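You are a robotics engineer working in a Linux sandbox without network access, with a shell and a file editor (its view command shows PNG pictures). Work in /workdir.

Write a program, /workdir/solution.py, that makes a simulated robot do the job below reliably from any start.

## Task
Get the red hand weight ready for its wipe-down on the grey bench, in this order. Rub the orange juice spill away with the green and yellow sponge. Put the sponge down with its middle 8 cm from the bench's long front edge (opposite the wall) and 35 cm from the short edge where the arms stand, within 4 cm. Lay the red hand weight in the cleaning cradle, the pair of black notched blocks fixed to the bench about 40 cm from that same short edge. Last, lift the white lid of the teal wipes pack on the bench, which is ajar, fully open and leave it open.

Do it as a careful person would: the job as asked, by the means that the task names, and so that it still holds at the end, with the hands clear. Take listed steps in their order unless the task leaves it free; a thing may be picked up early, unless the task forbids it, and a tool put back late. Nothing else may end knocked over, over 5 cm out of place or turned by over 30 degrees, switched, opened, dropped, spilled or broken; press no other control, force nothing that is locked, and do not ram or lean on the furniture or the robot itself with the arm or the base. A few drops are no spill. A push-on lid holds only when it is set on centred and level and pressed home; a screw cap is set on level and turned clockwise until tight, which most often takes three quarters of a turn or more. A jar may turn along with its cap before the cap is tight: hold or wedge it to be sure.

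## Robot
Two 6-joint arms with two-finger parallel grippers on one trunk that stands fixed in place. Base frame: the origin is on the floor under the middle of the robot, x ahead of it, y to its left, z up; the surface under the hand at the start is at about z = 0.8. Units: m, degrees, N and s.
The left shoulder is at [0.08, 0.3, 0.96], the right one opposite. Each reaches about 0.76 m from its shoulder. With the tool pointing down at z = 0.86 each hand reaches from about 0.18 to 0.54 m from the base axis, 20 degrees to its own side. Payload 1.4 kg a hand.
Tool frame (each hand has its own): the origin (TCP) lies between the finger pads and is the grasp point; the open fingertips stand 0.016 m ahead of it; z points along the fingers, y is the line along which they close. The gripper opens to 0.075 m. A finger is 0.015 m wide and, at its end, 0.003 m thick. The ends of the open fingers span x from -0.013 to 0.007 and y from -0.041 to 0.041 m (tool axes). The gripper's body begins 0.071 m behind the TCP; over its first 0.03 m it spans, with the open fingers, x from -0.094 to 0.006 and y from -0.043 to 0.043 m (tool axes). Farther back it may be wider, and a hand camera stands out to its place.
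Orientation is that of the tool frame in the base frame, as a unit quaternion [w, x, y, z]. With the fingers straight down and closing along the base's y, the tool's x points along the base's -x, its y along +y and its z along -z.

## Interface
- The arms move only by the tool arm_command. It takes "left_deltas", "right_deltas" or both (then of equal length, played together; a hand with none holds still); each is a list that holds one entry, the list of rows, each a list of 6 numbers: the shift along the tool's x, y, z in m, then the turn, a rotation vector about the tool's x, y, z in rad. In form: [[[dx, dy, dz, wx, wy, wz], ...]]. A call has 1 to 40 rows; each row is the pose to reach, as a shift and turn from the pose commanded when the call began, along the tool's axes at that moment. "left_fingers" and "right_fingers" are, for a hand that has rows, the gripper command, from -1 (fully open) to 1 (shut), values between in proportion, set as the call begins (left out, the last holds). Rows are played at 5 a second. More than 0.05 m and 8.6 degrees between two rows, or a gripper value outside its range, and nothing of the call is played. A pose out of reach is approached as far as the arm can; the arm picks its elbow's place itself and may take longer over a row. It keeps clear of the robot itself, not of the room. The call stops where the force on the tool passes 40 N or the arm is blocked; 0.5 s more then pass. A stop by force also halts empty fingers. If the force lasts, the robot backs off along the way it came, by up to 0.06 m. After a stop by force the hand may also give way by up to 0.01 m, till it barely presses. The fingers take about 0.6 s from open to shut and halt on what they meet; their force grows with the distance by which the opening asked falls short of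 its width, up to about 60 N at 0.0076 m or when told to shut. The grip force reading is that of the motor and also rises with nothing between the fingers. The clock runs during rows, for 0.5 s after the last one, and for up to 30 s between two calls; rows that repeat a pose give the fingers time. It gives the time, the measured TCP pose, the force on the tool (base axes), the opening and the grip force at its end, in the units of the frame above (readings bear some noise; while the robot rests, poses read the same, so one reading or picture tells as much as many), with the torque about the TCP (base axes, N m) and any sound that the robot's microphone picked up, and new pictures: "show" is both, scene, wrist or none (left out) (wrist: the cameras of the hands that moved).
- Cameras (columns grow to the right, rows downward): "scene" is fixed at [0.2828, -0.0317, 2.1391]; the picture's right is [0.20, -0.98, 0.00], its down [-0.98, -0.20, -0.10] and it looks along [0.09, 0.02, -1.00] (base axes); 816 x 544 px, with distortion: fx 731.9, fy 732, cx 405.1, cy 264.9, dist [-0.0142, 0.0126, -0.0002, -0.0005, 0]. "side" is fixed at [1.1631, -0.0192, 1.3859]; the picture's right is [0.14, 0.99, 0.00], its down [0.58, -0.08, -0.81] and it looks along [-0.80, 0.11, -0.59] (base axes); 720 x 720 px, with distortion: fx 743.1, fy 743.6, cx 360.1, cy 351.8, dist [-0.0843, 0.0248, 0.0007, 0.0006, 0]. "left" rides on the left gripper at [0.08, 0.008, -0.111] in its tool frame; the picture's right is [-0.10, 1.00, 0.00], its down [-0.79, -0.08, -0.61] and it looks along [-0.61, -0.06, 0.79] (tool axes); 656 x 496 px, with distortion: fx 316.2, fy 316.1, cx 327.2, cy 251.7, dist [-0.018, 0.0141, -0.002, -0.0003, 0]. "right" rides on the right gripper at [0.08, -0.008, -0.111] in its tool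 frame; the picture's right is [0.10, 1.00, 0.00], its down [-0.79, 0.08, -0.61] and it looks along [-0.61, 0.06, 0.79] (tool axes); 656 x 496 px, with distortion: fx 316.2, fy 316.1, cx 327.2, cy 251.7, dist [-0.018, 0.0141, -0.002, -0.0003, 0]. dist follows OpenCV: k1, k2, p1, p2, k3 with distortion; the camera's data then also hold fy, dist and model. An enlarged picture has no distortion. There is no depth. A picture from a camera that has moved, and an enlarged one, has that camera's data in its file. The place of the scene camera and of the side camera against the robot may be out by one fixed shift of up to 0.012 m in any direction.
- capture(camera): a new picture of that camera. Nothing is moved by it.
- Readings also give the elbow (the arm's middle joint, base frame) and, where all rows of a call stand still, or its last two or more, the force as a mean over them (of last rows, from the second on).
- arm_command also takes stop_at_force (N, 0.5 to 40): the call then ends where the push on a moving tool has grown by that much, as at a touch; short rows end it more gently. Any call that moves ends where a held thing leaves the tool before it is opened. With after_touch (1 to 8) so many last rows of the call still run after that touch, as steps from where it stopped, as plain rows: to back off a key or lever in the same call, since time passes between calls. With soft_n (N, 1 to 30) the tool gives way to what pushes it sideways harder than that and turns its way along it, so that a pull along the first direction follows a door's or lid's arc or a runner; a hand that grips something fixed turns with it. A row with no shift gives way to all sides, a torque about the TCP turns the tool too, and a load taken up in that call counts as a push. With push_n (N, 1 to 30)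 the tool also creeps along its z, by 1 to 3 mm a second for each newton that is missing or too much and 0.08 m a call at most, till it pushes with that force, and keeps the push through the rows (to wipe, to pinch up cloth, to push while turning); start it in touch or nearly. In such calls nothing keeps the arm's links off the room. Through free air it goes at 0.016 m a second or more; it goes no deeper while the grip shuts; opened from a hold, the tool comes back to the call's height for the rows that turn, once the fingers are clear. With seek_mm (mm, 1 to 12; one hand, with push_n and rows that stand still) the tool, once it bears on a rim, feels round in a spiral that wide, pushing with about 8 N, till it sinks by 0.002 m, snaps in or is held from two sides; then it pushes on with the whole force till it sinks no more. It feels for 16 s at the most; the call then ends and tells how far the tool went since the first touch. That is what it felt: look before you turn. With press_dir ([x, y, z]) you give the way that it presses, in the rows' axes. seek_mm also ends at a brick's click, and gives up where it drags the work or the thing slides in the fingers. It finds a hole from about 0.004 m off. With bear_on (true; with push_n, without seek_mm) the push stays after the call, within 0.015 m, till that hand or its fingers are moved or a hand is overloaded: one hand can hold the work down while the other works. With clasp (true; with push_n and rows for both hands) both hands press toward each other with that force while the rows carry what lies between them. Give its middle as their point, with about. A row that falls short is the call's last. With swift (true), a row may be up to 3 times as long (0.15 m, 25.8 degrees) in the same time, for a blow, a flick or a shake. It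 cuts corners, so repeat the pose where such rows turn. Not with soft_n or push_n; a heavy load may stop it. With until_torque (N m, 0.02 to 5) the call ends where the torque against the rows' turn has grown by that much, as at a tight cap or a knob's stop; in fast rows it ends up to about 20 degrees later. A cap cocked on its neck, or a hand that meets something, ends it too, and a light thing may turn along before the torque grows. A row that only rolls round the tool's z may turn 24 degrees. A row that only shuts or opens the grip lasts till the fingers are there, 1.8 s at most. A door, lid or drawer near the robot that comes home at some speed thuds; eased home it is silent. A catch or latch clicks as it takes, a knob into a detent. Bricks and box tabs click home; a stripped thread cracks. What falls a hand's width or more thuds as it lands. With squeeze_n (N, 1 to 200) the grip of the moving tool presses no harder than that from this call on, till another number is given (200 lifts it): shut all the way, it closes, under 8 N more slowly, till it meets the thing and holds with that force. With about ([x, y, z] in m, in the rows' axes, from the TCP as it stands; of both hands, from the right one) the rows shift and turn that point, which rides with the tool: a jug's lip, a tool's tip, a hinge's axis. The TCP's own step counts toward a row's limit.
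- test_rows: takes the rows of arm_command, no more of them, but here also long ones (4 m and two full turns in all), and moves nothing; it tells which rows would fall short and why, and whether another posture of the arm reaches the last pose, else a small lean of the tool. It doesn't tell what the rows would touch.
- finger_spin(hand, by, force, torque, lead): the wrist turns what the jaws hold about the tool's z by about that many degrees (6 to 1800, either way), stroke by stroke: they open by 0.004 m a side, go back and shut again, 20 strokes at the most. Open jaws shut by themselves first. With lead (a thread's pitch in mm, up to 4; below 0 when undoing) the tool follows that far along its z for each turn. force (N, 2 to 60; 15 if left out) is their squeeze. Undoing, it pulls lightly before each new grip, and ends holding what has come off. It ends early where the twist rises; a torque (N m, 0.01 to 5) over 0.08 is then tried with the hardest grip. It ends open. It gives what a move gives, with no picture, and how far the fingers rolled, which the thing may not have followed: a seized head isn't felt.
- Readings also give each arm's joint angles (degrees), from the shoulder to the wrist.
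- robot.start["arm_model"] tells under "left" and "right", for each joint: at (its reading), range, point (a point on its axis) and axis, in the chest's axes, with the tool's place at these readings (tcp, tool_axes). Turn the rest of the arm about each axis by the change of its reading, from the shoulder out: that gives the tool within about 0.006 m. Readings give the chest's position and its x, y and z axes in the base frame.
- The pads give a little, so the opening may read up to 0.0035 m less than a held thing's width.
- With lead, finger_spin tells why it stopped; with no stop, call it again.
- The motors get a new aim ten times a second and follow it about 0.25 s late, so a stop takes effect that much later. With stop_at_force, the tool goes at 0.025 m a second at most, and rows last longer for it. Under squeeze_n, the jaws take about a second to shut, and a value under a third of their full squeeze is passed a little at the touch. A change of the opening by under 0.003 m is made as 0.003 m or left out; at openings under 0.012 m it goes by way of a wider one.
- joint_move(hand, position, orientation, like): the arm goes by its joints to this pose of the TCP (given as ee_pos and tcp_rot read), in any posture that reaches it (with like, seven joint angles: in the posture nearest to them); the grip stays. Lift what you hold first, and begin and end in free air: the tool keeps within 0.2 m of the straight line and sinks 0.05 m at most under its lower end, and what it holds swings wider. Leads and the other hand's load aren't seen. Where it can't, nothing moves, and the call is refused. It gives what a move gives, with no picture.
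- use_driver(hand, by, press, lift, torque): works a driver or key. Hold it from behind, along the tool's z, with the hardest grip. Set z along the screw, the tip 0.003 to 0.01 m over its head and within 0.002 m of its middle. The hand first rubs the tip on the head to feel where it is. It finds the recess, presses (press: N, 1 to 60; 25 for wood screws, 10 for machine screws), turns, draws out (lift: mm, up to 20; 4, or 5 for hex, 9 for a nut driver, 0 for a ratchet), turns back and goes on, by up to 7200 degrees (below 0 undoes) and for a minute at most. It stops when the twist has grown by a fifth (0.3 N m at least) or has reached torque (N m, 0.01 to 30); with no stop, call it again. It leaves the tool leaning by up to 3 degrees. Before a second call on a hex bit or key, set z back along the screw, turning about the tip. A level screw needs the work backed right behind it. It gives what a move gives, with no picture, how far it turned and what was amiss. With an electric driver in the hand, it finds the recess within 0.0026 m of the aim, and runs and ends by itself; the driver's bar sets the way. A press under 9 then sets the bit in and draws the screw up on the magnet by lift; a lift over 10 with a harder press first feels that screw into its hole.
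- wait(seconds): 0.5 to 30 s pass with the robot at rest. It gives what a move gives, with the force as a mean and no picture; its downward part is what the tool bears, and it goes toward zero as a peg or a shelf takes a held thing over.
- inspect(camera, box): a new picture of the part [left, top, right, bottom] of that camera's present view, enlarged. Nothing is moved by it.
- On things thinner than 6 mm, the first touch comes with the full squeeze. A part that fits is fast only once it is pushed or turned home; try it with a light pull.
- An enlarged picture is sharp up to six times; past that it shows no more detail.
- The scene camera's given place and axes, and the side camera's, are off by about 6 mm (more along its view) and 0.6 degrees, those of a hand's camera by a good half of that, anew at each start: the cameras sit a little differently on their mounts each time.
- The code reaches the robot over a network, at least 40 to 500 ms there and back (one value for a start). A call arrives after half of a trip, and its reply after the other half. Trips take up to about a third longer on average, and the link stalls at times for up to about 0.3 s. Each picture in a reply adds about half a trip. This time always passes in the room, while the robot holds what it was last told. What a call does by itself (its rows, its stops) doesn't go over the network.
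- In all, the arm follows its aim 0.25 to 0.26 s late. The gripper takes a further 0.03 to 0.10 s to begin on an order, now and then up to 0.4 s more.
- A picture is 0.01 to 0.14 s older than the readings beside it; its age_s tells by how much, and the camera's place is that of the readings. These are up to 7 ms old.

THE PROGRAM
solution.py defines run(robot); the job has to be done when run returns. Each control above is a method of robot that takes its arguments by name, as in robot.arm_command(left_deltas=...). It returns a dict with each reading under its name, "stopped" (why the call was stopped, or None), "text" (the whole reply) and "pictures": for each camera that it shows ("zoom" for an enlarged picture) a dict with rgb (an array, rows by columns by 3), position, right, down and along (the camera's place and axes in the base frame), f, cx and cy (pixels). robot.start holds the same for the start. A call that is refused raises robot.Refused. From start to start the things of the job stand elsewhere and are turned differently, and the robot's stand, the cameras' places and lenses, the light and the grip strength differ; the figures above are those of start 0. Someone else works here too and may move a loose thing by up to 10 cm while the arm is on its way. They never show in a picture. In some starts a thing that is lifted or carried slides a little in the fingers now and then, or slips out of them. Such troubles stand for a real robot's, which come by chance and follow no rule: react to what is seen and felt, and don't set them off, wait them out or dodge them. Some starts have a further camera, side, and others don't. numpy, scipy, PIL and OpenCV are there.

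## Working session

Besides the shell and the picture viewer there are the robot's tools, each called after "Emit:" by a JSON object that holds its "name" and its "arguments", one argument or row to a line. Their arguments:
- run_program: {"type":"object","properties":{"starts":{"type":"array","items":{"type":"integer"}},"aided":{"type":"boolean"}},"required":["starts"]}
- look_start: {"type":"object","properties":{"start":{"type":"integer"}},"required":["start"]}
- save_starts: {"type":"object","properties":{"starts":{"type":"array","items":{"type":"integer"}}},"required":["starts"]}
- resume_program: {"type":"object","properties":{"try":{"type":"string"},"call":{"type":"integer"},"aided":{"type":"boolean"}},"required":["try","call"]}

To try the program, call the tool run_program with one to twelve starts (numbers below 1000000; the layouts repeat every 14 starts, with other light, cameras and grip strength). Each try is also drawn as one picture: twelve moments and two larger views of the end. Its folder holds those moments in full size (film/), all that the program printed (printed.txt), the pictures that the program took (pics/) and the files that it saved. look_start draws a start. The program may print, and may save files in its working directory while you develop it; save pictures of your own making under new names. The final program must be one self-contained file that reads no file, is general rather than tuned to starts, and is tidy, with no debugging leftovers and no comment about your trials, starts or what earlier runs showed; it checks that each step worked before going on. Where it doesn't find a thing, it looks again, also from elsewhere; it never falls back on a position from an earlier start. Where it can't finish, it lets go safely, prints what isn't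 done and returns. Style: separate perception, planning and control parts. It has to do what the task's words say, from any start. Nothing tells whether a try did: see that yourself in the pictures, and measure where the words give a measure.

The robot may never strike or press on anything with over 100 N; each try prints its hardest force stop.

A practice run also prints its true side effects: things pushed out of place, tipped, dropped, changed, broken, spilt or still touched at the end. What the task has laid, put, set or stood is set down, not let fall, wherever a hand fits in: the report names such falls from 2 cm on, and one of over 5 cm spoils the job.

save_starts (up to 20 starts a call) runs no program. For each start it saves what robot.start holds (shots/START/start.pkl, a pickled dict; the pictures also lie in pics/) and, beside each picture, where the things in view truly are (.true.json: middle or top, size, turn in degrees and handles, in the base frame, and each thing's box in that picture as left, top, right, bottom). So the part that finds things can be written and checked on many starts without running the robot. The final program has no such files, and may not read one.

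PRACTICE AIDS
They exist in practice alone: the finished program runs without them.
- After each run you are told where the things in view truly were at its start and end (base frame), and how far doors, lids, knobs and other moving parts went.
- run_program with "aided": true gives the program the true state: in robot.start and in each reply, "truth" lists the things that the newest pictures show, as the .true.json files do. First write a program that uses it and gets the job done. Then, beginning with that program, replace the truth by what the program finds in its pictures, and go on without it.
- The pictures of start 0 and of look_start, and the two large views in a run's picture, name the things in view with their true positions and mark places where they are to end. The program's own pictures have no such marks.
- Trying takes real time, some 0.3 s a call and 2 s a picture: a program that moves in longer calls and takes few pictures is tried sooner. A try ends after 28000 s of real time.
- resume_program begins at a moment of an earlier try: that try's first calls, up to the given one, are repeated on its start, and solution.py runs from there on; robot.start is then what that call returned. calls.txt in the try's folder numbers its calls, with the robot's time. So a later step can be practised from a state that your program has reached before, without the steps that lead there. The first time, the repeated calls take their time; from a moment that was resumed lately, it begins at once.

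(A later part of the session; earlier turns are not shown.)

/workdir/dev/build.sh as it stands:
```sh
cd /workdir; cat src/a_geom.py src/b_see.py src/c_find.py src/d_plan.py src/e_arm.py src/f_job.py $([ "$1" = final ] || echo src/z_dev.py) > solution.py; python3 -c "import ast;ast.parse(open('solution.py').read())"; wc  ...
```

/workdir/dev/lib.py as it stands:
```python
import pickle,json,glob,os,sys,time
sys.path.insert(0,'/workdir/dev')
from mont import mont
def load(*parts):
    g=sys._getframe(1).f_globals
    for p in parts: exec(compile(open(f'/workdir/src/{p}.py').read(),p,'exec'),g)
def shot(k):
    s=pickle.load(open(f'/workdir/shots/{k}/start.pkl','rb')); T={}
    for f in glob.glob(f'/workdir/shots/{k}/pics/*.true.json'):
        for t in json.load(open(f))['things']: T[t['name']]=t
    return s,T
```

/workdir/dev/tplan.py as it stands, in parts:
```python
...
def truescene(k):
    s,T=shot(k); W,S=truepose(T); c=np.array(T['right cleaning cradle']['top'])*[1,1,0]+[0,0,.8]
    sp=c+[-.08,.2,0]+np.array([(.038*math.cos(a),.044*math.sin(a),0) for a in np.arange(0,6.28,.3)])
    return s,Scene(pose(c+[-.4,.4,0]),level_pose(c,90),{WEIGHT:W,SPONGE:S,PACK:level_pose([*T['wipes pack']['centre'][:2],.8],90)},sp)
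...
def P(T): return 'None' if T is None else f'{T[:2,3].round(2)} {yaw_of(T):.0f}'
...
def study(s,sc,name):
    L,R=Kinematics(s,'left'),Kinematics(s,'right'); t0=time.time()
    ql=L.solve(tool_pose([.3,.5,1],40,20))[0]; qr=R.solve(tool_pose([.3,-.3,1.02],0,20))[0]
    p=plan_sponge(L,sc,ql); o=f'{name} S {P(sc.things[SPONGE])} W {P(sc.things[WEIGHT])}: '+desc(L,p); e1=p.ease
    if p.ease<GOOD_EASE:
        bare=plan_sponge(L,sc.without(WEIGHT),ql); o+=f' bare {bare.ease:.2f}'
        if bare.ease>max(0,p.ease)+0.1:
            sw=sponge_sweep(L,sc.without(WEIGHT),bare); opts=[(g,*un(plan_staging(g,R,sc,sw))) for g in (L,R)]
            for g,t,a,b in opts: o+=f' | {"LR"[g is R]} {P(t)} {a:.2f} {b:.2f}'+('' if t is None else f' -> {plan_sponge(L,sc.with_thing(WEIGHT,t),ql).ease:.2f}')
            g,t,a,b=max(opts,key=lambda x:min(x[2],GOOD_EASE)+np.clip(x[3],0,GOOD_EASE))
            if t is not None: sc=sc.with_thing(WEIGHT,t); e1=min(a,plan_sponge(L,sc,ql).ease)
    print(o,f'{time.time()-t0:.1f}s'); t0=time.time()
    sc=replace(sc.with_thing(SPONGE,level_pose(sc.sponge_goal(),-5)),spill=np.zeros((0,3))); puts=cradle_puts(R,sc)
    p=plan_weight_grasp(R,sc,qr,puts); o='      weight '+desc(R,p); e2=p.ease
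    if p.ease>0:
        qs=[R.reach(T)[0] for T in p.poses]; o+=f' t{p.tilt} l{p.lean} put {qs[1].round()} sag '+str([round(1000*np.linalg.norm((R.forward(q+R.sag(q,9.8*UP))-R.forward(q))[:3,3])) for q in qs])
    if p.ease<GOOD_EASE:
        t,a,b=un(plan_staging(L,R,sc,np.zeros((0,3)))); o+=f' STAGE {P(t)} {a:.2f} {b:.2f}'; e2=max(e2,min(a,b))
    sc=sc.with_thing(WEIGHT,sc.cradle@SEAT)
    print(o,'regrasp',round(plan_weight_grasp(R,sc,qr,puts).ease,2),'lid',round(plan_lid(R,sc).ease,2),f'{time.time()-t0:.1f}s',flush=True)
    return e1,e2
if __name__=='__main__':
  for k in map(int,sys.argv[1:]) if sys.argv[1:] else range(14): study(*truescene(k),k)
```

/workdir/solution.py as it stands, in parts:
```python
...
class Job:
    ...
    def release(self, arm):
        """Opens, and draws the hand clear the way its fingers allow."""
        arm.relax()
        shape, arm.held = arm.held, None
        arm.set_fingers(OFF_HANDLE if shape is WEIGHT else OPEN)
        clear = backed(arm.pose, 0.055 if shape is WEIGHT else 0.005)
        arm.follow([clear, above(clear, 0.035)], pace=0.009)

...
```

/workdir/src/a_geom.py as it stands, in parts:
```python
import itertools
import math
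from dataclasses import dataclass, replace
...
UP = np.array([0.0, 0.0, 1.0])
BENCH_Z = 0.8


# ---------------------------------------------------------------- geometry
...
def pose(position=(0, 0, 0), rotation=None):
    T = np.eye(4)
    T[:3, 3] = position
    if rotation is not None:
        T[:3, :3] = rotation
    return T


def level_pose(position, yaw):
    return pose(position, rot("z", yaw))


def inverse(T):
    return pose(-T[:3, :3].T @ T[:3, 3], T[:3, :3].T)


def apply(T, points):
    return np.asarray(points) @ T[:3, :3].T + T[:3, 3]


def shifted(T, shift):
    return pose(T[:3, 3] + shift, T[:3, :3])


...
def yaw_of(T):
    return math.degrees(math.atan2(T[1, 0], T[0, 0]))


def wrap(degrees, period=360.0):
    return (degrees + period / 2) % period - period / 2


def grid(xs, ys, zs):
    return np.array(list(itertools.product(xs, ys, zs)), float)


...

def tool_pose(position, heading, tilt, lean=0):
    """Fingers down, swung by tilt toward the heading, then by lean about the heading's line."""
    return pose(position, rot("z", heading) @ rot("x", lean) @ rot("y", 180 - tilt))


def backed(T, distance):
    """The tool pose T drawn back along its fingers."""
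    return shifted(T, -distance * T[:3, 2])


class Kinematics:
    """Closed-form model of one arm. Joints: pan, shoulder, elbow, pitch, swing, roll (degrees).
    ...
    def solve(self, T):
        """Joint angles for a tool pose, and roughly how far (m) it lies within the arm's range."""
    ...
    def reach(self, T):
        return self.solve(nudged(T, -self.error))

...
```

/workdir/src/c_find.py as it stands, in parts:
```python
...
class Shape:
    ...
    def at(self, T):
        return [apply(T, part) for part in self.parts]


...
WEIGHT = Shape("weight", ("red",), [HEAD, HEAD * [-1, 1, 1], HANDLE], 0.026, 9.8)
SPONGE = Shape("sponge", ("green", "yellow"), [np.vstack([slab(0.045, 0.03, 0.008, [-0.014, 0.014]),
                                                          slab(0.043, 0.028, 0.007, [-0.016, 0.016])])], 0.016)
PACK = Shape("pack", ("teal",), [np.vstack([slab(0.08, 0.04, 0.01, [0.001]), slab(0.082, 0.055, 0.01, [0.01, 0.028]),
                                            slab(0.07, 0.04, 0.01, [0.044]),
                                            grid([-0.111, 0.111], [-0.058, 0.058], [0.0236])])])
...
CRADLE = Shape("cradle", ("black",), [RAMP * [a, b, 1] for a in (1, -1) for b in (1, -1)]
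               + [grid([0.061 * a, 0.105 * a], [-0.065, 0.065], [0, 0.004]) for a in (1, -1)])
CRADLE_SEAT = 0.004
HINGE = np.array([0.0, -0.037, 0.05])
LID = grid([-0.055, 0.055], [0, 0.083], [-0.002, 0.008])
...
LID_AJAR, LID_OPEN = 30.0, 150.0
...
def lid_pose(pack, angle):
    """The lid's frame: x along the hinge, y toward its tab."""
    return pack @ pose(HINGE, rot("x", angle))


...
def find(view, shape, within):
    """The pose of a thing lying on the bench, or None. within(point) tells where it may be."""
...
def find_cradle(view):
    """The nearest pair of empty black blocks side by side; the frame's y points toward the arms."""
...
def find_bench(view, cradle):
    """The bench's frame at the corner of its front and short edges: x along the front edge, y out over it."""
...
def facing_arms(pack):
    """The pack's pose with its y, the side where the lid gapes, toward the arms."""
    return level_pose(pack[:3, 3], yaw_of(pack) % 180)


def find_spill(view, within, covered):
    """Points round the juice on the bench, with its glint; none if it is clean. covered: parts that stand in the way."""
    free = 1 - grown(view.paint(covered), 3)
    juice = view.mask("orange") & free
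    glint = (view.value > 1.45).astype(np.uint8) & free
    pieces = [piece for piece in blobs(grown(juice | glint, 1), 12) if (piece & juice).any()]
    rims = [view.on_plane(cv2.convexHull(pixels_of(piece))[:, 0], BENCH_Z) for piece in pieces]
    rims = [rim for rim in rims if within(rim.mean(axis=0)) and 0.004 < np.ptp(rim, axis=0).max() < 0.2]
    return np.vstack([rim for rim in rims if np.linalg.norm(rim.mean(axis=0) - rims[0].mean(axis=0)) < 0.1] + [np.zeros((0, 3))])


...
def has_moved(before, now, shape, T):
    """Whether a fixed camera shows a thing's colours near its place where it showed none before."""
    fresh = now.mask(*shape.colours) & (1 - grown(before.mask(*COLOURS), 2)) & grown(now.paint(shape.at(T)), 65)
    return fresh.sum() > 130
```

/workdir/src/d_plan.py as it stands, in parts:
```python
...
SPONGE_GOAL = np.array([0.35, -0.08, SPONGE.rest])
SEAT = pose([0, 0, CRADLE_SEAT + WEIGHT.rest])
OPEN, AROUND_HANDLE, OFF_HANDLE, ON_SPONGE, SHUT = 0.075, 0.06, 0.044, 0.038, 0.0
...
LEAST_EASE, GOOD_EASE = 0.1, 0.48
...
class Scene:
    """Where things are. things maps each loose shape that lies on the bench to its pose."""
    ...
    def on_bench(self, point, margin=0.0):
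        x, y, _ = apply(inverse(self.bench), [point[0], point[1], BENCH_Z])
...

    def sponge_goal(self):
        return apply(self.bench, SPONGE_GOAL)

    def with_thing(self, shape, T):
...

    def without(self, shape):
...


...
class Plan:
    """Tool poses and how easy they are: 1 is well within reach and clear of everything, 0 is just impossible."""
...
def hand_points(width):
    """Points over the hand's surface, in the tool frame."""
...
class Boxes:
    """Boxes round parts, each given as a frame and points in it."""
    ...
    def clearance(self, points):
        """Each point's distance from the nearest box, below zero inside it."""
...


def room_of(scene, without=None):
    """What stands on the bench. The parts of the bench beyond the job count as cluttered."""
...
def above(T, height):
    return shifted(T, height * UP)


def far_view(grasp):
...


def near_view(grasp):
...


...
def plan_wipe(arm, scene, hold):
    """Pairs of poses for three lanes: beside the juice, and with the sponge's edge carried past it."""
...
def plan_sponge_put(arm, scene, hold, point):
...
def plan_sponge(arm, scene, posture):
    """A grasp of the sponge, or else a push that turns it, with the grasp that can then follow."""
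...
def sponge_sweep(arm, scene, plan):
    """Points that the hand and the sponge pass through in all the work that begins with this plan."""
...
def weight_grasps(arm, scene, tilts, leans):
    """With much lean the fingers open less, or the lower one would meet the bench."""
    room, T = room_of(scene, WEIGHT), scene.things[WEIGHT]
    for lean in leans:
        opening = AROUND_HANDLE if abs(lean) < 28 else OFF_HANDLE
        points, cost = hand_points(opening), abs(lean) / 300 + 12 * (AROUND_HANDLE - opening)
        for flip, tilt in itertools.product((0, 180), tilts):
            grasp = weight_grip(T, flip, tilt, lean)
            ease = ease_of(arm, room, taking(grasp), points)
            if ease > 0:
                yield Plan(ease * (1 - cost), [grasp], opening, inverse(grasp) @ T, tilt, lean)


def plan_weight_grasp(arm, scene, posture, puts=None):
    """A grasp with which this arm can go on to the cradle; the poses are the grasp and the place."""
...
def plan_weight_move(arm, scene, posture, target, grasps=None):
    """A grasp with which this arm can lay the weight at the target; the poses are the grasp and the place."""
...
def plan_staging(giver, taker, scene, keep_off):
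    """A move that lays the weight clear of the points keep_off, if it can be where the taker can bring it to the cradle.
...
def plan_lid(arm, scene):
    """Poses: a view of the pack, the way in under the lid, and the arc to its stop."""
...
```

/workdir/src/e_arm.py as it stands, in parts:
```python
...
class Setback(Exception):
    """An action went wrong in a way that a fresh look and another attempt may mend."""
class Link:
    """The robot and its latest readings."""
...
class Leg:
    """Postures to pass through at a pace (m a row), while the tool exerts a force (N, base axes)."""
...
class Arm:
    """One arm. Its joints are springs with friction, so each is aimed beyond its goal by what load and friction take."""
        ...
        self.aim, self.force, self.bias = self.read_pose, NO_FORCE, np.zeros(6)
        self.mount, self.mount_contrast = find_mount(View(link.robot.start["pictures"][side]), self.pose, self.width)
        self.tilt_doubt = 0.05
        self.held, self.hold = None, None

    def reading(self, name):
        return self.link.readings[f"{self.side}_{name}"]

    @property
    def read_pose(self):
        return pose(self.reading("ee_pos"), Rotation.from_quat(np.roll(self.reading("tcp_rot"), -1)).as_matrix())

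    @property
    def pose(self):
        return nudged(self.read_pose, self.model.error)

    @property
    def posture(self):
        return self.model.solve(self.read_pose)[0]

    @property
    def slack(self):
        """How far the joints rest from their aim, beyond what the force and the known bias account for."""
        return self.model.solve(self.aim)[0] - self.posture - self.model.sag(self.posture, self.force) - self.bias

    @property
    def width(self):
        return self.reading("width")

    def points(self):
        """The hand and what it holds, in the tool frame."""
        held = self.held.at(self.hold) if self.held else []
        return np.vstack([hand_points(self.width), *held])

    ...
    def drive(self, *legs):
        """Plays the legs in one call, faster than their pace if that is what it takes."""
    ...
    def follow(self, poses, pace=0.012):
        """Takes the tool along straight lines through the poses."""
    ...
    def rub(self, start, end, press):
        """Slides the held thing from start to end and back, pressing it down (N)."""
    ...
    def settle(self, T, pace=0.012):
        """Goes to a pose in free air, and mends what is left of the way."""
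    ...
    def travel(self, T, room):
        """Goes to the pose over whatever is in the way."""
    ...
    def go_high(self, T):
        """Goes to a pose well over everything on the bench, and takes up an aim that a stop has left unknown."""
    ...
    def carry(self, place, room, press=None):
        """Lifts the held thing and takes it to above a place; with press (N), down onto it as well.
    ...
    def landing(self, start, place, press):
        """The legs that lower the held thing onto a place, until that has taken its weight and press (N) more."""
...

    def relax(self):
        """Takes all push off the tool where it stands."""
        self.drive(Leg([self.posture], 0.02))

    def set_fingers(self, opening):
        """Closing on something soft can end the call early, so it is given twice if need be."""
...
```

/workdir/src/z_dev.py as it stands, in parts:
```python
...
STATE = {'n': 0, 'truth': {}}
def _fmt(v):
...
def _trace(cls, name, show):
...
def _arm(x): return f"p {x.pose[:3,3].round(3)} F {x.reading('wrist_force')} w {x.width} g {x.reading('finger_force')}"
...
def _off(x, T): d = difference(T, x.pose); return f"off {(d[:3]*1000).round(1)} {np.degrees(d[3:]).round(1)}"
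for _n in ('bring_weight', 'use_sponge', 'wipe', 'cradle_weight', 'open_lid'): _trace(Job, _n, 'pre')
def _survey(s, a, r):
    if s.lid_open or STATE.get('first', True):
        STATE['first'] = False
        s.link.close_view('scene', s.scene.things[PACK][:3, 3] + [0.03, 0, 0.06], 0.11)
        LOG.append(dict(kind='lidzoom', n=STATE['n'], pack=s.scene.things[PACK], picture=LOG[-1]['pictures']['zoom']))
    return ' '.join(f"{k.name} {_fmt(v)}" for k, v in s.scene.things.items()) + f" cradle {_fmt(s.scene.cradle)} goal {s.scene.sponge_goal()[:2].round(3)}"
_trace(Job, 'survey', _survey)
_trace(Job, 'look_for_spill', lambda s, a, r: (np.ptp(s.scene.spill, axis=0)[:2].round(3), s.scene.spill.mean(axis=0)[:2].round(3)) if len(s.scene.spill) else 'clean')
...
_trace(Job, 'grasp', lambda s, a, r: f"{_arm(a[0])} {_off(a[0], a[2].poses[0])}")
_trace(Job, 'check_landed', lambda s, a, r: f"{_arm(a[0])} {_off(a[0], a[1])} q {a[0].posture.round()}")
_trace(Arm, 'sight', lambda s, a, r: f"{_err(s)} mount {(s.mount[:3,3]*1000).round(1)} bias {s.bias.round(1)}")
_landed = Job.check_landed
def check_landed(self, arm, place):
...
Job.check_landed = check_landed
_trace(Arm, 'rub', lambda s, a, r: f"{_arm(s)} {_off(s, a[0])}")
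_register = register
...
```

```bash
cd /workdir; cat > src/f_job.py <<'E'


# ---------------------------------------------------------------- control: the job

class Job:
    """Looks, does the first step that is still open, and looks again, until all is done."""

    PARKS = {"left": tool_pose([0.3, 0.5, 1.0], 40, 20), "right": tool_pose([0.3, -0.3, 1.02], 0, 20)}
    LOOKOUTS = {"left": tool_pose([0.3, 0.24, 1.08], -25, 0), "right": tool_pose([0.3, -0.16, 1.08], 25, 0)}
    MOST_TRIES, MOST_STAGINGS = 9, 5

    def __init__(self, robot):
        self.link = Link(robot)
        self.left, self.right = Arm(self.link, "left"), Arm(self.link, "right")
        self.cameras = [camera for camera in ("scene", "side") if camera in robot.start["pictures"]]
        self.scene, self.overview, self.stain = None, None, None
        self.wipes, self.stagings, self.lid_lifted = 0, 0, False
        self.steps = [("rub the spill away", self.use_sponge), ("put the sponge down at its place", self.use_sponge),
                      ("lay the weight in the cradle", self.cradle_weight), ("open the lid", self.open_lid)]
        self.to_do = self.steps

    # Looking

    def views(self):
        """Views of the whole bench, each from another place."""
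        yield self.overview
        for camera in self.cameras[1:]:
            yield self.link.view(camera)
        for arm in (self.left, self.right):
            arm.go_high(self.LOOKOUTS[arm.side])
            view = arm.view()
            arm.go_high(self.PARKS[arm.side])
            yield view

    def close_view(self, point, radius):
        return self.link.close_view(self.cameras[0], point, radius)

    def survey(self):
        """Finds the things anew, with the arms out of the way."""
        self.overview, things = self.link.view(self.cameras[0]), {}
        for view in self.views():
            if self.scene is None:
                cradle = find_cradle(view)
                bench = None if cradle is None else find_bench(view, cradle)
                if bench is None:
                    continue
                self.scene = Scene(bench, cradle, {}, NO_POINTS)
            for shape in LOOSE:
                T = None if shape in things else find(view, shape, lambda point: self.scene.on_bench(point, -0.02))
                if T is not None:
                    things[shape] = facing_arms(T) if shape is PACK else T
            if len(things) == len(LOOSE):
                self.scene.things = things
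                return
        raise Setback("not found: " + ", ".join(shape.name for shape in LOOSE if shape not in things))

    def look_for_spill(self):
        """Looks over the whole bench until the juice is found; once it has been wiped, closely at what is left."""
        scene = self.scene
        covered = [part for shape, T in scene.things.items() for part in shape.at(T)]
        covered.append(np.vstack([apply(lid_pose(scene.things[PACK], angle), LID) for angle in (0, scene.lid)]))
        covered += [apply(arm.pose, arm.points()) for arm in (self.left, self.right) if arm.held]
        if self.stain is None:
            for view in self.views():
                scene.spill = find_spill(view, scene.in_work_area, covered)
                if len(scene.spill):
                    self.stain = scene.spill
                    return
            raise Setback("not found: spill")
        if self.wipes:
            view = self.close_view(self.stain.mean(axis=0), 0.13)
            scene.spill = find_spill(view, lambda point: np.linalg.norm(self.stain - point, axis=1).min() < 0.02
                                     or lies_in(self.stain, point), covered)
            if self.wipes > 4 and len(scene.spill) and np.ptp(scene.spill, axis=0).max() < 0.012:
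                scene.spill = NO_POINTS

    def take_stock(self):
        """Gets the hands out of the way, looks at everything, and keeps the steps that are not done."""
        for arm in (self.left, self.right):
            self.let_go(arm)
        self.survey()
        self.look_for_spill()
        scene = self.scene
        if self.lid_lifted:
            scene.lid = measure_lid(self.close_view(apply(scene.things[PACK], HINGE), 0.11), scene.things[PACK])
        done = [not len(scene.spill), scene.sponge_is_placed(), scene.weight_is_seated(), scene.lid > LID_OPEN - 5]
        self.to_do = [step for step, is_done in zip(self.steps, done) if not is_done]

    def sight(self, arm, shape):
        """Makes sure that nothing has been moved, and then finds the hand's true place against a thing."""
        view = self.link.view(self.cameras[0])
        for other, T in self.scene.things.items():
            if has_moved(self.overview, view, other, T):
                raise Setback(f"the {other.name} has been moved")
        return arm.sight(shape, self.scene.things[shape])

    # Moving

    def approach(self, arm, shape, plan, make_plan):
        """Brings the open hand to just short of a plan's first pose, looking and planning again on the way."""
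        for _ in range(3):
            if plan.ease < LEAST_EASE:
                raise Setback(f"the {shape.name} can't be reached")
            arm.set_fingers(max(plan.opening, AROUND_HANDLE))
            arm.travel(far_view(plan.poses[0]), room_of(self.scene))
            self.sight(arm, shape)
            plan = make_plan()
            if plan.ease > LEAST_EASE and abs(arm.model.reach(far_view(plan.poses[0]))[0] - arm.posture).max() < 30:
                break
        else:
            raise Setback(f"the {shape.name} can't be reached")
        for _ in range(3):
            arm.settle(near_view(plan.poses[0]))
            if self.sight(arm, shape) < 0.006:
                break
        if abs(arm.width - plan.opening) > 0.005:
            arm.set_fingers(plan.opening)
        return plan

    def grasp(self, arm, shape, plan):
        arm.settle(backed(plan.poses[0], 0.035), 0.008)
        arm.settle(plan.poses[0], 0.008)
        arm.set_fingers(ON_SPONGE if shape is SPONGE else SHUT)
        if not arm.grips or shape is WEIGHT and arm.width > 0.035:
            arm.set_fingers(plan.opening)
            arm.follow([near_view(plan.poses[0])])
            raise Setback(f"the {shape.name} is not well in the fingers")
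        arm.held, arm.hold = shape, plan.hold
        self.scene = self.scene.without(shape)

    def set_down(self, arm, place, press):
        arm.carry(place, room_of(self.scene), press)
        arm.check_landed(place)

    def bring_weight(self, arm, make_plan):
        """Takes the weight to where the plan wants it, still holding it there; gives the tool's pose."""
        plan = self.approach(arm, WEIGHT, make_plan(), make_plan)
        self.grasp(arm, WEIGHT, plan)
        self.set_down(arm, plan.poses[1], press=1)
        return plan.poses[1]

    def stage_weight(self, keep_off, ease):
        """Has the left arm lay the weight elsewhere, if that promises better than ease for the right one."""
        arm = self.left
        plan = plan_staging(arm.model, self.right.model, self.scene, keep_off)
        if self.stagings == self.MOST_STAGINGS or plan.ease < LEAST_EASE or plan.then.ease < ease:
            return False
        self.stagings += 1
        self.bring_weight(arm, lambda: plan_weight_move(arm.model, self.scene, arm.posture, plan.poses[0]))
        arm.release()
        return True

    def let_go(self, arm):
        """Sets down whatever the hand still holds, and gets the arm out of the way."""
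        if arm.held:
            below = above(arm.pose, BENCH_Z + arm.held.rest - (arm.pose @ arm.hold)[2, 3])
            try:
                if arm.grips:
                    arm.drive(*arm.landing(arm.pose, below, 1))
            finally:
                arm.release()
        arm.go_high(self.PARKS[arm.side])

    # The steps

    def use_sponge(self):
        """Wipes up what is left of the juice and puts the sponge at its goal, or first makes that possible."""
        arm, bare = self.left, self.scene.without(WEIGHT)

        def make_plan(scene=self.scene):
            return plan_sponge(arm.model, scene, arm.posture)

        plan = make_plan()
        freer = make_plan(bare) if plan.ease < GOOD_EASE else plan
        if freer.ease > max(plan.ease, 0) + 0.1 and self.stage_weight(sponge_sweep(arm.model, bare, freer), -math.inf):
            return
        plan = self.approach(arm, SPONGE, plan, make_plan)
        if plan.then:
            self.turn_sponge(arm, plan.poses)
            return
        self.grasp(arm, SPONGE, plan)
        place = plan_sponge_put(arm.model, self.scene, arm.hold, self.scene.sponge_goal()).poses[0]
        for press in (4, 6, 8):
            if len(self.scene.spill):
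                self.wipe(arm, press)
            arm.carry(place, room_of(self.scene))
            arm.check_grip()
            self.look_for_spill()
            if not len(self.scene.spill):
                break
        arm.drive(*arm.landing(arm.pose, place, 1.5))
        arm.check_landed(place)
        arm.release()

    @staticmethod
    def turn_sponge(arm, poses):
        arm.set_fingers(SHUT)
        arm.follow([above(poses[0], 0.025)])
        arm.settle(poses[0])
        arm.follow(poses[1:], pace=0.006)
        arm.follow([above(backed(arm.pose, 0.02), 0.04)])

    def wipe(self, arm, press):
        poses = plan_wipe(arm.model, self.scene, arm.hold).poses
        self.set_down(arm, poses[0], press)
        self.wipes += 1
        for start, end in zip(poses[::2], poses[1::2]):
            arm.rub(start, end, press)
            arm.check_grip()

    def cradle_weight(self):
        """Lays the weight in the cradle, and before letting go mends how far along it lies."""
        arm, seat = self.right, self.scene.cradle @ SEAT

        def make_plan():
            return plan_weight_grasp(arm.model, self.scene, arm.posture)

        ease = make_plan().ease
        if ease < GOOD_EASE and self.stage_weight(NO_POINTS, ease + 0.1):
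            return
        place = self.bring_weight(arm, make_plan)
        free_end = -seat[:3, 0] * np.sign(seat[:3, 0] @ place[:3, 0])
        for _ in range(2):
            hand = apply(arm.pose, hand_points(arm.width))
            overhang = measure_overhang(self.close_view(seat[:3, 3], 0.13), seat, free_end, hand)
            if overhang is None or not 0.009 < abs(overhang) < 0.04:
                break
            place = shifted(place, -overhang * free_end)
            self.set_down(arm, place, press=1)
        arm.release()

    def open_lid(self):
        """Swings the lid over, and presses it on until the fingers meet its stop."""
        arm = max((self.right, self.left), key=lambda arm: plan_lid(arm.model, self.scene).ease)
        plan = plan_lid(arm.model, self.scene)
        if plan.ease < 0:
            raise Setback("the lid can't be reached")
        view, entry, *arc = plan.poses
        arm.set_fingers(SHUT)
        arm.travel(view, room_of(self.scene))
        for _ in range(3):
            if self.sight(arm, PACK) < 0.008:
                break
            arm.settle(view)
        arm.settle(entry)
        arm.settle(arc[0], 0.008)
        self.lid_lifted = True
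        arm.follow(arc[1:], pace=0.006)
        for sunk in np.arange(0.008, 0.036, 0.007):
            arm.follow([above(arc[-1], -sunk)], pace=0.005)
            if arm.pose[2, 3] > arc[-1][2, 3] - sunk + 0.008:
                break
        arm.follow([above(backed(arm.pose, 0.03), 0.035)])

    # The whole

    def attempt(self, action):
        try:
            action()
        except (Setback, self.link.robot.Refused) as setback:
            print("Setback:", setback)
            return False
        return True

    def run(self):
        tries = collections.Counter()
        while any(self.attempt(self.take_stock) for _ in range(3)) and self.to_do:
            name, step = self.to_do[0]
            tries[name] += 1
            if tries[name] > self.MOST_TRIES:
                break
            self.attempt(step)
        print("Not done: " + "; ".join(name for name, _ in self.to_do) if self.to_do else "All done.")


def run(robot):
    Job(robot).run()
E
python3 - <<'E'
def sub(f,a,b):
    s=open(f).read(); assert s.count(a)==1,(f,a,s.count(a)); open(f,'w').write(s.replace(a,b))
f='src/a_geom.py'
sub(f,'import itertools\n','import collections\nimport itertools\n')
sub(f,'BENCH_Z = 0.8\n','BENCH_Z = 0.8\nNO_POINTS = np.zeros((0, 3))\n')
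sub(f,'''def tool_pose(''','''def near_patch(rim, point, margin):
    """Whether a point lies, seen from above, within a margin of the convex patch that the rim's points span."""
    hull = cv2.convexHull(np.float32(1000 * rim[:, :2]))
    return cv2.pointPolygonTest(hull, (1000 * point[0], 1000 * point[1]), True) > -1000 * margin


def tool_pose(''')
sub('src/f_job.py','''            scene.spill = find_spill(view, lambda point: np.linalg.norm(self.stain - point, axis=1).min() < 0.02
                                     or lies_in(self.stain, point), covered)
''','''            scene.spill = find_spill(view, lambda point: near_patch(self.stain, point, 0.025), covered)
''')
f='src/c_find.py'
sub(f,'[np.zeros((0, 3))])','[NO_POINTS])')
sub(f,'CRADLE_SEAT = 0.004\n','LOOSE = (SPONGE, WEIGHT, PACK)\nCRADLE_SEAT = 0.004\n')
f='src/d_plan.py'
sub(f,'''    def sponge_goal(self):
        return apply(self.bench, SPONGE_GOAL)
''','''    def in_work_area(self, point):
        """On the bench, and not among the other things toward the wall."""
        return self.on_bench(point) and apply(inverse(self.cradle), point)[0] > -0.15

    def sponge_goal(self):
        return apply(self.bench, SPONGE_GOAL)

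    def sponge_is_placed(self):
        return np.linalg.norm(self.things[SPONGE][:3, 3] - self.sponge_goal()) < 0.028

    def weight_is_seated(self):
        off = inverse(self.cradle @ SEAT) @ self.things[WEIGHT]
        return abs(off[0, 3]) < 0.014 and abs(off[1, 3]) < 0.016 and abs(wrap(yaw_of(off), 180)) < 10
''')
sub(f,'yield Plan(ease * (1 - cost), [grasp]','yield Plan(ease * (1 - cost - abs(tilt - 28) / 300), [grasp]')
f='src/e_arm.py'
sub(f,'''    def points(self):''','''    @property
    def grips(self):
        return self.width > 0.018 and self.reading("finger_force") > 1.5

    def check_grip(self):
        if not self.grips:
            raise Setback(f"the {self.held.name} has left the fingers")

    def check_landed(self, place):
        self.check_grip()
        if self.pose[2, 3] > place[2, 3] + 0.025:
            raise Setback(f"the {self.held.name} came to rest too high")

    def points(self):''')
sub(f,'''    def relax(self):
        """Takes all push off the tool where it stands."""
        self.drive(Leg([self.posture], 0.02))
''','''    def release(self):
        """Takes all push off the tool, opens, and draws the hand clear the way its fingers allow."""
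        self.drive(Leg([self.posture], 0.02))
        shape, self.held = self.held, None
        self.set_fingers(OFF_HANDLE if shape is WEIGHT else OPEN)
        clear = backed(self.pose, 0.055 if shape is WEIGHT else 0.005)
        self.follow([clear, above(clear, 0.035)], pace=0.009)
''')
f='src/z_dev.py'
s=open(f).read()
i=s.index('def _survey'); j=s.index("_trace(Job, 'survey'")
s=s[:i]+'''def _survey(s, a, r):
    return ' '.join(f"{k.name} {_fmt(v)}" for k, v in s.scene.things.items()) + f" cradle {_fmt(s.scene.cradle)} goal {s.scene.sponge_goal()[:2].round(3)}"
'''+s[j:]
s=s.replace('''_trace(Job, 'check_landed', lambda s, a, r: f"{_arm(a[0])} {_off(a[0], a[1])} q {a[0].posture.round()}")''','''_trace(Arm, 'check_landed', lambda s, a, r: f"{_arm(s)} {_off(s, a[0])} q {s.posture.round()}")''')
i=s.index('_landed = Job'); j=s.index("_trace(Arm, 'rub'")
s=s[:i]+'''def _loud(f):
    def g(*a, **k):
        r = f(*a, **k); print(f"   [{STATE['n']}] {f.__name__}", r); return r
    return g
measure_lid, measure_overhang = _loud(measure_lid), _loud(measure_overhang)
'''+s[j:]
open(f,'w').write(s)
E
sh dev/build.sh; python3 -m pyflakes solution.py 2>&1 | head
```

```text
1469 solution.py
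python3.13: No module named pyflakes
```

```bash
cd /workdir/dev; cat > tsim.py <<'E'
from tplan import *
import random
BODY={WEIGHT:grid(np.linspace(-.083,.083,8),[-.03,0,.03],[-.015]),SPONGE:grid(np.linspace(-.045,.045,5),[-.03,0,.03],[0]),PACK:grid(np.linspace(-.11,.11,8),[-.058,0,.058],[.012])}
def shove(sc,shape,rng):
    parts=[(sc.cradle,p) for p in CRADLE.parts]+[(T,p) for s,T in sc.things.items() if s is not shape for p in s.parts]
    c=sc.cradle[:3,3]*[1,1,0]
    parts+=[(pose(c+[dx,dy,.8]),grid([-r,r],[-r,r],[0,.1])) for dx,dy,r in ((-.32,-.27,.04),(-.2,-.27,.035))]
    room=Boxes(parts)
    for _ in range(200):
        a=rng.uniform(0,6.283); d=rng.uniform(.04,.1); T=shifted(sc.things[shape],[d*math.cos(a),d*math.sin(a),0]); p=apply(T,BODY[shape])
        if room.clearance(p).min()>.012 and all(sc.on_bench(x,.005) for x in p) and (not len(sc.spill) or Boxes([(T,q) for q in shape.parts]).clearance(sc.spill+[0,0,.012]).min()>0): return sc.with_thing(shape,T)
    return sc
def sim(k,seed):
    rng=random.Random(seed); s,sc=truescene(k); L,R=Kinematics(s,'left'),Kinematics(s,'right')
    for K in (L,R): K.error=np.r_[[rng.gauss(0,.009) for _ in range(3)],[rng.gauss(0,.04) for _ in range(3)]]
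    ql=L.solve(tool_pose([.3,.5,1],40,20))[0]; qr=R.solve(tool_pose([.3,-.3,1.02],0,20))[0]
    when=rng.choice(['S','W0','W1','P']); log=[f'{k} #{seed} {when}']; st=[0]; least=[1]
    def note(n,e): log.append(f'{n} {e:.2f}'); least[0]=min(least[0],e)
    def stage(sc,keep,ease):
        p=plan_staging(L,R,sc,keep)
        if st[0]==5 or p.ease<LEAST_EASE or p.then.ease<ease: log.append('nostage'); return None
        st[0]+=1; note('stage',p.ease); return sc.with_thing(WEIGHT,p.poses[0])
    if when=='S': sc=shove(sc,SPONGE,rng)
    if when=='W0': sc=shove(sc,WEIGHT,rng)
    log.append(f'S {P(sc.things[SPONGE])} W {P(sc.things[WEIGHT])}')
    for t in range(9):
        bare=sc.without(WEIGHT); p=plan_sponge(L,sc,ql); fr=plan_sponge(L,bare,ql) if p.ease<GOOD_EASE else p
        if fr.ease>max(p.ease,0)+.1:
            n=stage(sc,sponge_sweep(L,bare,fr),-math.inf)
            if n: sc=n; continue
        if p.ease<LEAST_EASE: return f'FAIL sponge {p.ease:.2f} bare {fr.ease:.2f} | '+' | '.join(log)
        if p.then:
            note('turn',p.ease); T=p.then.poses[0]@p.then.hold; sc=sc.with_thing(SPONGE,level_pose([*T[:2,3],.816],yaw_of(T))); continue
        note('sponge',p.ease); break
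    else: return 'FAIL loop | '+' | '.join(log)
    sc=replace(sc.with_thing(SPONGE,level_pose(sc.sponge_goal(),-5)),spill=NO_POINTS)
    for t in range(9):
        p=plan_weight_grasp(R,sc,qr)
        if p.ease<GOOD_EASE:
            n=stage(sc,NO_POINTS,p.ease+.1)
            if n: sc=n; continue
        if when=='W1' and p.ease>LEAST_EASE: when=''; sc=shove(sc,WEIGHT,rng); log.append(f'W {P(sc.things[WEIGHT])}'); continue
        if p.ease<LEAST_EASE: return f'FAIL weight {p.ease:.2f} | '+' | '.join(log)
        note('weight',p.ease); break
    else: return 'FAIL loop | '+' | '.join(log)
    sc=sc.with_thing(WEIGHT,sc.cradle@SEAT)
    if when=='P': sc=shove(sc,PACK,rng); log.append(f'P {P(sc.things[PACK])}')
    e=max(plan_lid(K,sc).ease for K in (L,R)); note('lid',e)
    return ('FAIL lid' if e<0 else 'LOW' if least[0]<.25 else 'ok')+' | '+' | '.join(log)
if __name__=='__main__':
    from multiprocessing import Pool
    seeds=[int(a) for a in sys.argv[1:]]
    if len(seeds)==2: seeds=range(*seeds)
    with Pool(2) as pool:
        for r in pool.starmap(sim,[(i%14,i) for i in seeds],1): print(r)
E
time OMP_NUM_THREADS=1 python3 tsim.py 0 280 > /tmp/sim1.txt; cut -d' ' -f1 /tmp/sim1.txt | sort | uniq -c; grep -v '^ok' /tmp/sim1.txt | cut -c1-250
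```

```text
     37 FAIL
     11 LOW
    232 ok
FAIL lid | 6 #6 P | S [0.67 0.24] -86 W [0.43 0.12] 126 | turn 0.61 | sponge 0.71 | weight 0.52 | P [ 0.54 -0.13] 90 | lid -0.15
LOW | 12 #12 W0 | S [0.42 0.25] -71 W [0.47 0.08] 12 | nostage | sponge 0.19 | weight 0.61 | lid 1.00
LOW | 5 #19 S | S [0.63 0.26] -67 W [0.42 0.21] -18 | stage 0.95 | turn 0.22 | sponge 0.70 | weight 0.61 | lid 1.00
FAIL sponge 0.03 bare 0.65 | 7 #35 S | S [0.44 0.17] 61 W [0.36 0.15] -84 | nostage
FAIL lid | 10 #38 P | S [0.68 0.26] -81 W [0.48 0.27] 103 | stage 0.93 | turn 0.18 | sponge 0.53 | weight 0.61 | P [ 0.57 -0.05] 90 | lid -1.14
FAIL sponge -0.06 bare 0.85 | 12 #40 W0 | S [0.42 0.25] -71 W [0.45 0.1 ] 12 | nostage
FAIL sponge -inf bare -inf | 8 #50 W1 | S [0.57 0.16] -7 W [0.38 0.1 ] 113
FAIL sponge -4.17 bare -4.07 | 10 #52 S | S [0.74 0.28] -81 W [0.48 0.27] 103
FAIL sponge -5.65 bare -5.65 | 6 #62 S | S [0.75 0.22] -86 W [0.43 0.12] 126
FAIL sponge 0.08 bare 0.78 | 9 #65 P | S [0.39 0.16] 61 W [0.42 0.05] 180 | nostage
FAIL sponge -4.34 bare -4.31 | 10 #66 S | S [0.73 0.27] -81 W [0.48 0.27] 103
FAIL sponge -inf bare -5.52 | 6 #76 S | S [0.74 0.19] -86 W [0.43 0.12] 126
LOW | 12 #96 W1 | S [0.42 0.25] -71 W [0.41 0.09] 12 | nostage | sponge 0.25 | W [0.47 0.15] 12 | weight 0.62 | lid 1.00
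LOW | 5 #103 S | S [0.68 0.27] -67 W [0.42 0.21] -18 | stage 0.95 | sponge 0.16 | weight 0.58 | lid 0.85
LOW | 9 #107 W1 | S [0.39 0.16] 61 W [0.42 0.05] 180 | nostage | sponge 0.11 | W [0.46 0.02] 180 | weight 0.87 | lid 1.00
FAIL lid | 10 #108 P | S [0.68 0.26] -81 W [0.48 0.27] 103 | stage 0.93 | turn 0.56 | sponge 0.63 | weight 0.61 | P [ 0.53 -0.01] 90 | lid -1.31
FAIL lid | 5 #117 P | S [0.6  0.29] -67 W [0.42 0.21] -18 | stage 0.95 | sponge 0.69 | weight 0.61 | P [ 0.54 -0.02] 90 | lid -1.17
FAIL sponge -4.26 bare -4.26 | 6 #118 S | S [0.74 0.21] -86 W [0.43 0.12] 126
FAIL sponge -0.46 bare 0.14 | 8 #120 S | S [0.55 0.1 ] -7 W [0.38 0.1 ] 113 | nostage
FAIL sponge -2.27 bare -2.27 | 10 #122 W0 | S [0.68 0.26] -81 W [0.44 0.24] 103
FAIL sponge -2.04 bare -1.28 | 4 #130 S | S [0.74 0.21] 17 W [0.42 0.17] 31
FAIL lid | 5 #131 P | S [0.6  0.29] -67 W [0.42 0.21] -18 | stage 0.95 | sponge 0.62 | weight 0.61 | P [ 0.56 -0.06] 90 | lid -1.54
FAIL sponge -3.05 bare -3.05 | 6 #132 W0 | S [0.67 0.24] -86 W [0.43 0.2 ] 126
FAIL sponge -2.95 bare -2.85 | 10 #136 W1 | S [0.68 0.26] -81 W [0.48 0.27] 103
LOW | 8 #148 W0 | S [0.57 0.16] -7 W [0.44 0.11] 113 | stage 0.95 | sponge 0.15 | weight 0.70 | lid 1.00
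FAIL sponge -inf bare 0.79 | 9 #149 W0 | S [0.39 0.16] 61 W [0.48 0.06] 180 | nostage
FAIL lid | 10 #150 P | S [0.68 0.26] -81 W [0.48 0.27] 103 | stage 0.92 | turn 0.42 | sponge 0.63 | weight 0.66 | P [ 0.56 -0.02] 90 | lid -1.12
FAIL sponge -3.72 bare -3.72 | 6 #160 S | S [0.73 0.22] -86 W [0.43 0.12] 126
FAIL sponge -3.16 bare -2.92 | 10 #164 S | S [0.72 0.2 ] -81 W [0.48 0.27] 103
FAIL sponge -2.91 bare -2.81 | 10 #192 P | S [0.68 0.26] -81 W [0.48 0.27] 103
FAIL sponge -0.03 bare 0.84 | 12 #194 W0 | S [0.42 0.25] -71 W [0.46 0.13] 12 | nostage
FAIL lid | 5 #201 P | S [0.6  0.29] -67 W [0.42 0.21] -18 | stage 0.95 | sponge 0.75 | nostage | weight 0.45 | P [ 0.53 -0.02] 90 | lid -1.29
FAIL sponge -inf bare 0.78 | 9 #205 W0 | S [0.39 0.16] 61 W [0.46 0.02] 180 | nostage
LOW | 12 #208 W0 | S [0.42 0.25] -71 W [0.44 0.13] 12 | nostage | sponge 0.20 | weight 0.68 | lid 1.00
LOW | 6 #216 P | S [0.67 0.24] -86 W [0.43 0.12] 126 | stage 0.95 | turn 0.41 | sponge 0.59 | weight 0.65 | P [ 0.51 -0.06] 90 | lid 0.23
FAIL sponge -0.13 bare 0.60 | 9 #219 W0 | S [0.39 0.16] 61 W [0.47 0.04] 180 | nostage
FAIL weight 0.10 | 5 #229 W0 | S [0.6  0.29] -67 W [0.51 0.21] -18 | stage 0.93 | sponge 0.75 | nostage
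LOW | 6 #230 W1 | S [0.67 0.24] -86 W [0.43 0.12] 126 | stage 0.95 | turn 0.21 | sponge 0.54 | W [0.42 0.12] 89 | weight 0.65 | lid 1.00
FAIL sponge -2.85 bare -2.69 | 10 #234 W1 | S [0.68 0.26] -81 W [0.48 0.27] 103
FAIL weight 0.08 | 11 #249 W1 | S [0.52 0.12] -5 W [0.44 0.27] -78 | stage 0.94 | sponge 0.54 | nostage
FAIL sponge 0.02 bare 0.71 | 12 #250 W1 | S [0.42 0.25] -71 W [0.41 0.09] 12 | nostage
FAIL lid | 5 #257 P | S [0.6  0.29] -67 W [0.42 0.21] -18 | stage 0.95 | sponge 0.75 | weight 0.64 | P [ 0.56 -0.1 ] 90 | lid -1.30
FAIL sponge 0.04 bare 0.72 | 9 #261 W1 | S [0.39 0.16] 61 W [0.42 0.05] 180 | nostage
LOW | 10 #262 W0 | S [0.68 0.26] -81 W [0.4  0.24] 103 | turn 0.23 | sponge 0.49 | weight 0.57 | lid 1.00
FAIL sponge -0.12 bare 0.75 | 12 #264 P | S [0.42 0.25] -71 W [0.41 0.09] 12 | nostage
FAIL sponge -3.92 bare -3.92 | 6 #272 S | S [0.71 0.21] -86 W [0.43 0.12] 126
LOW | 9 #275 P | S [0.39 0.16] 61 W [0.42 0.05] 180 | nostage | sponge 0.22 | weight 0.81 | P [ 0.49 -0.2 ] 90 | lid 1.00
FAIL sponge -2.23 bare -2.23 | 13 #279 S | S [0.71 0.14] -68 W [0.38 0.14] -71
real	4m49.876s
user	9m32.627s
sys	0m1.163s
```

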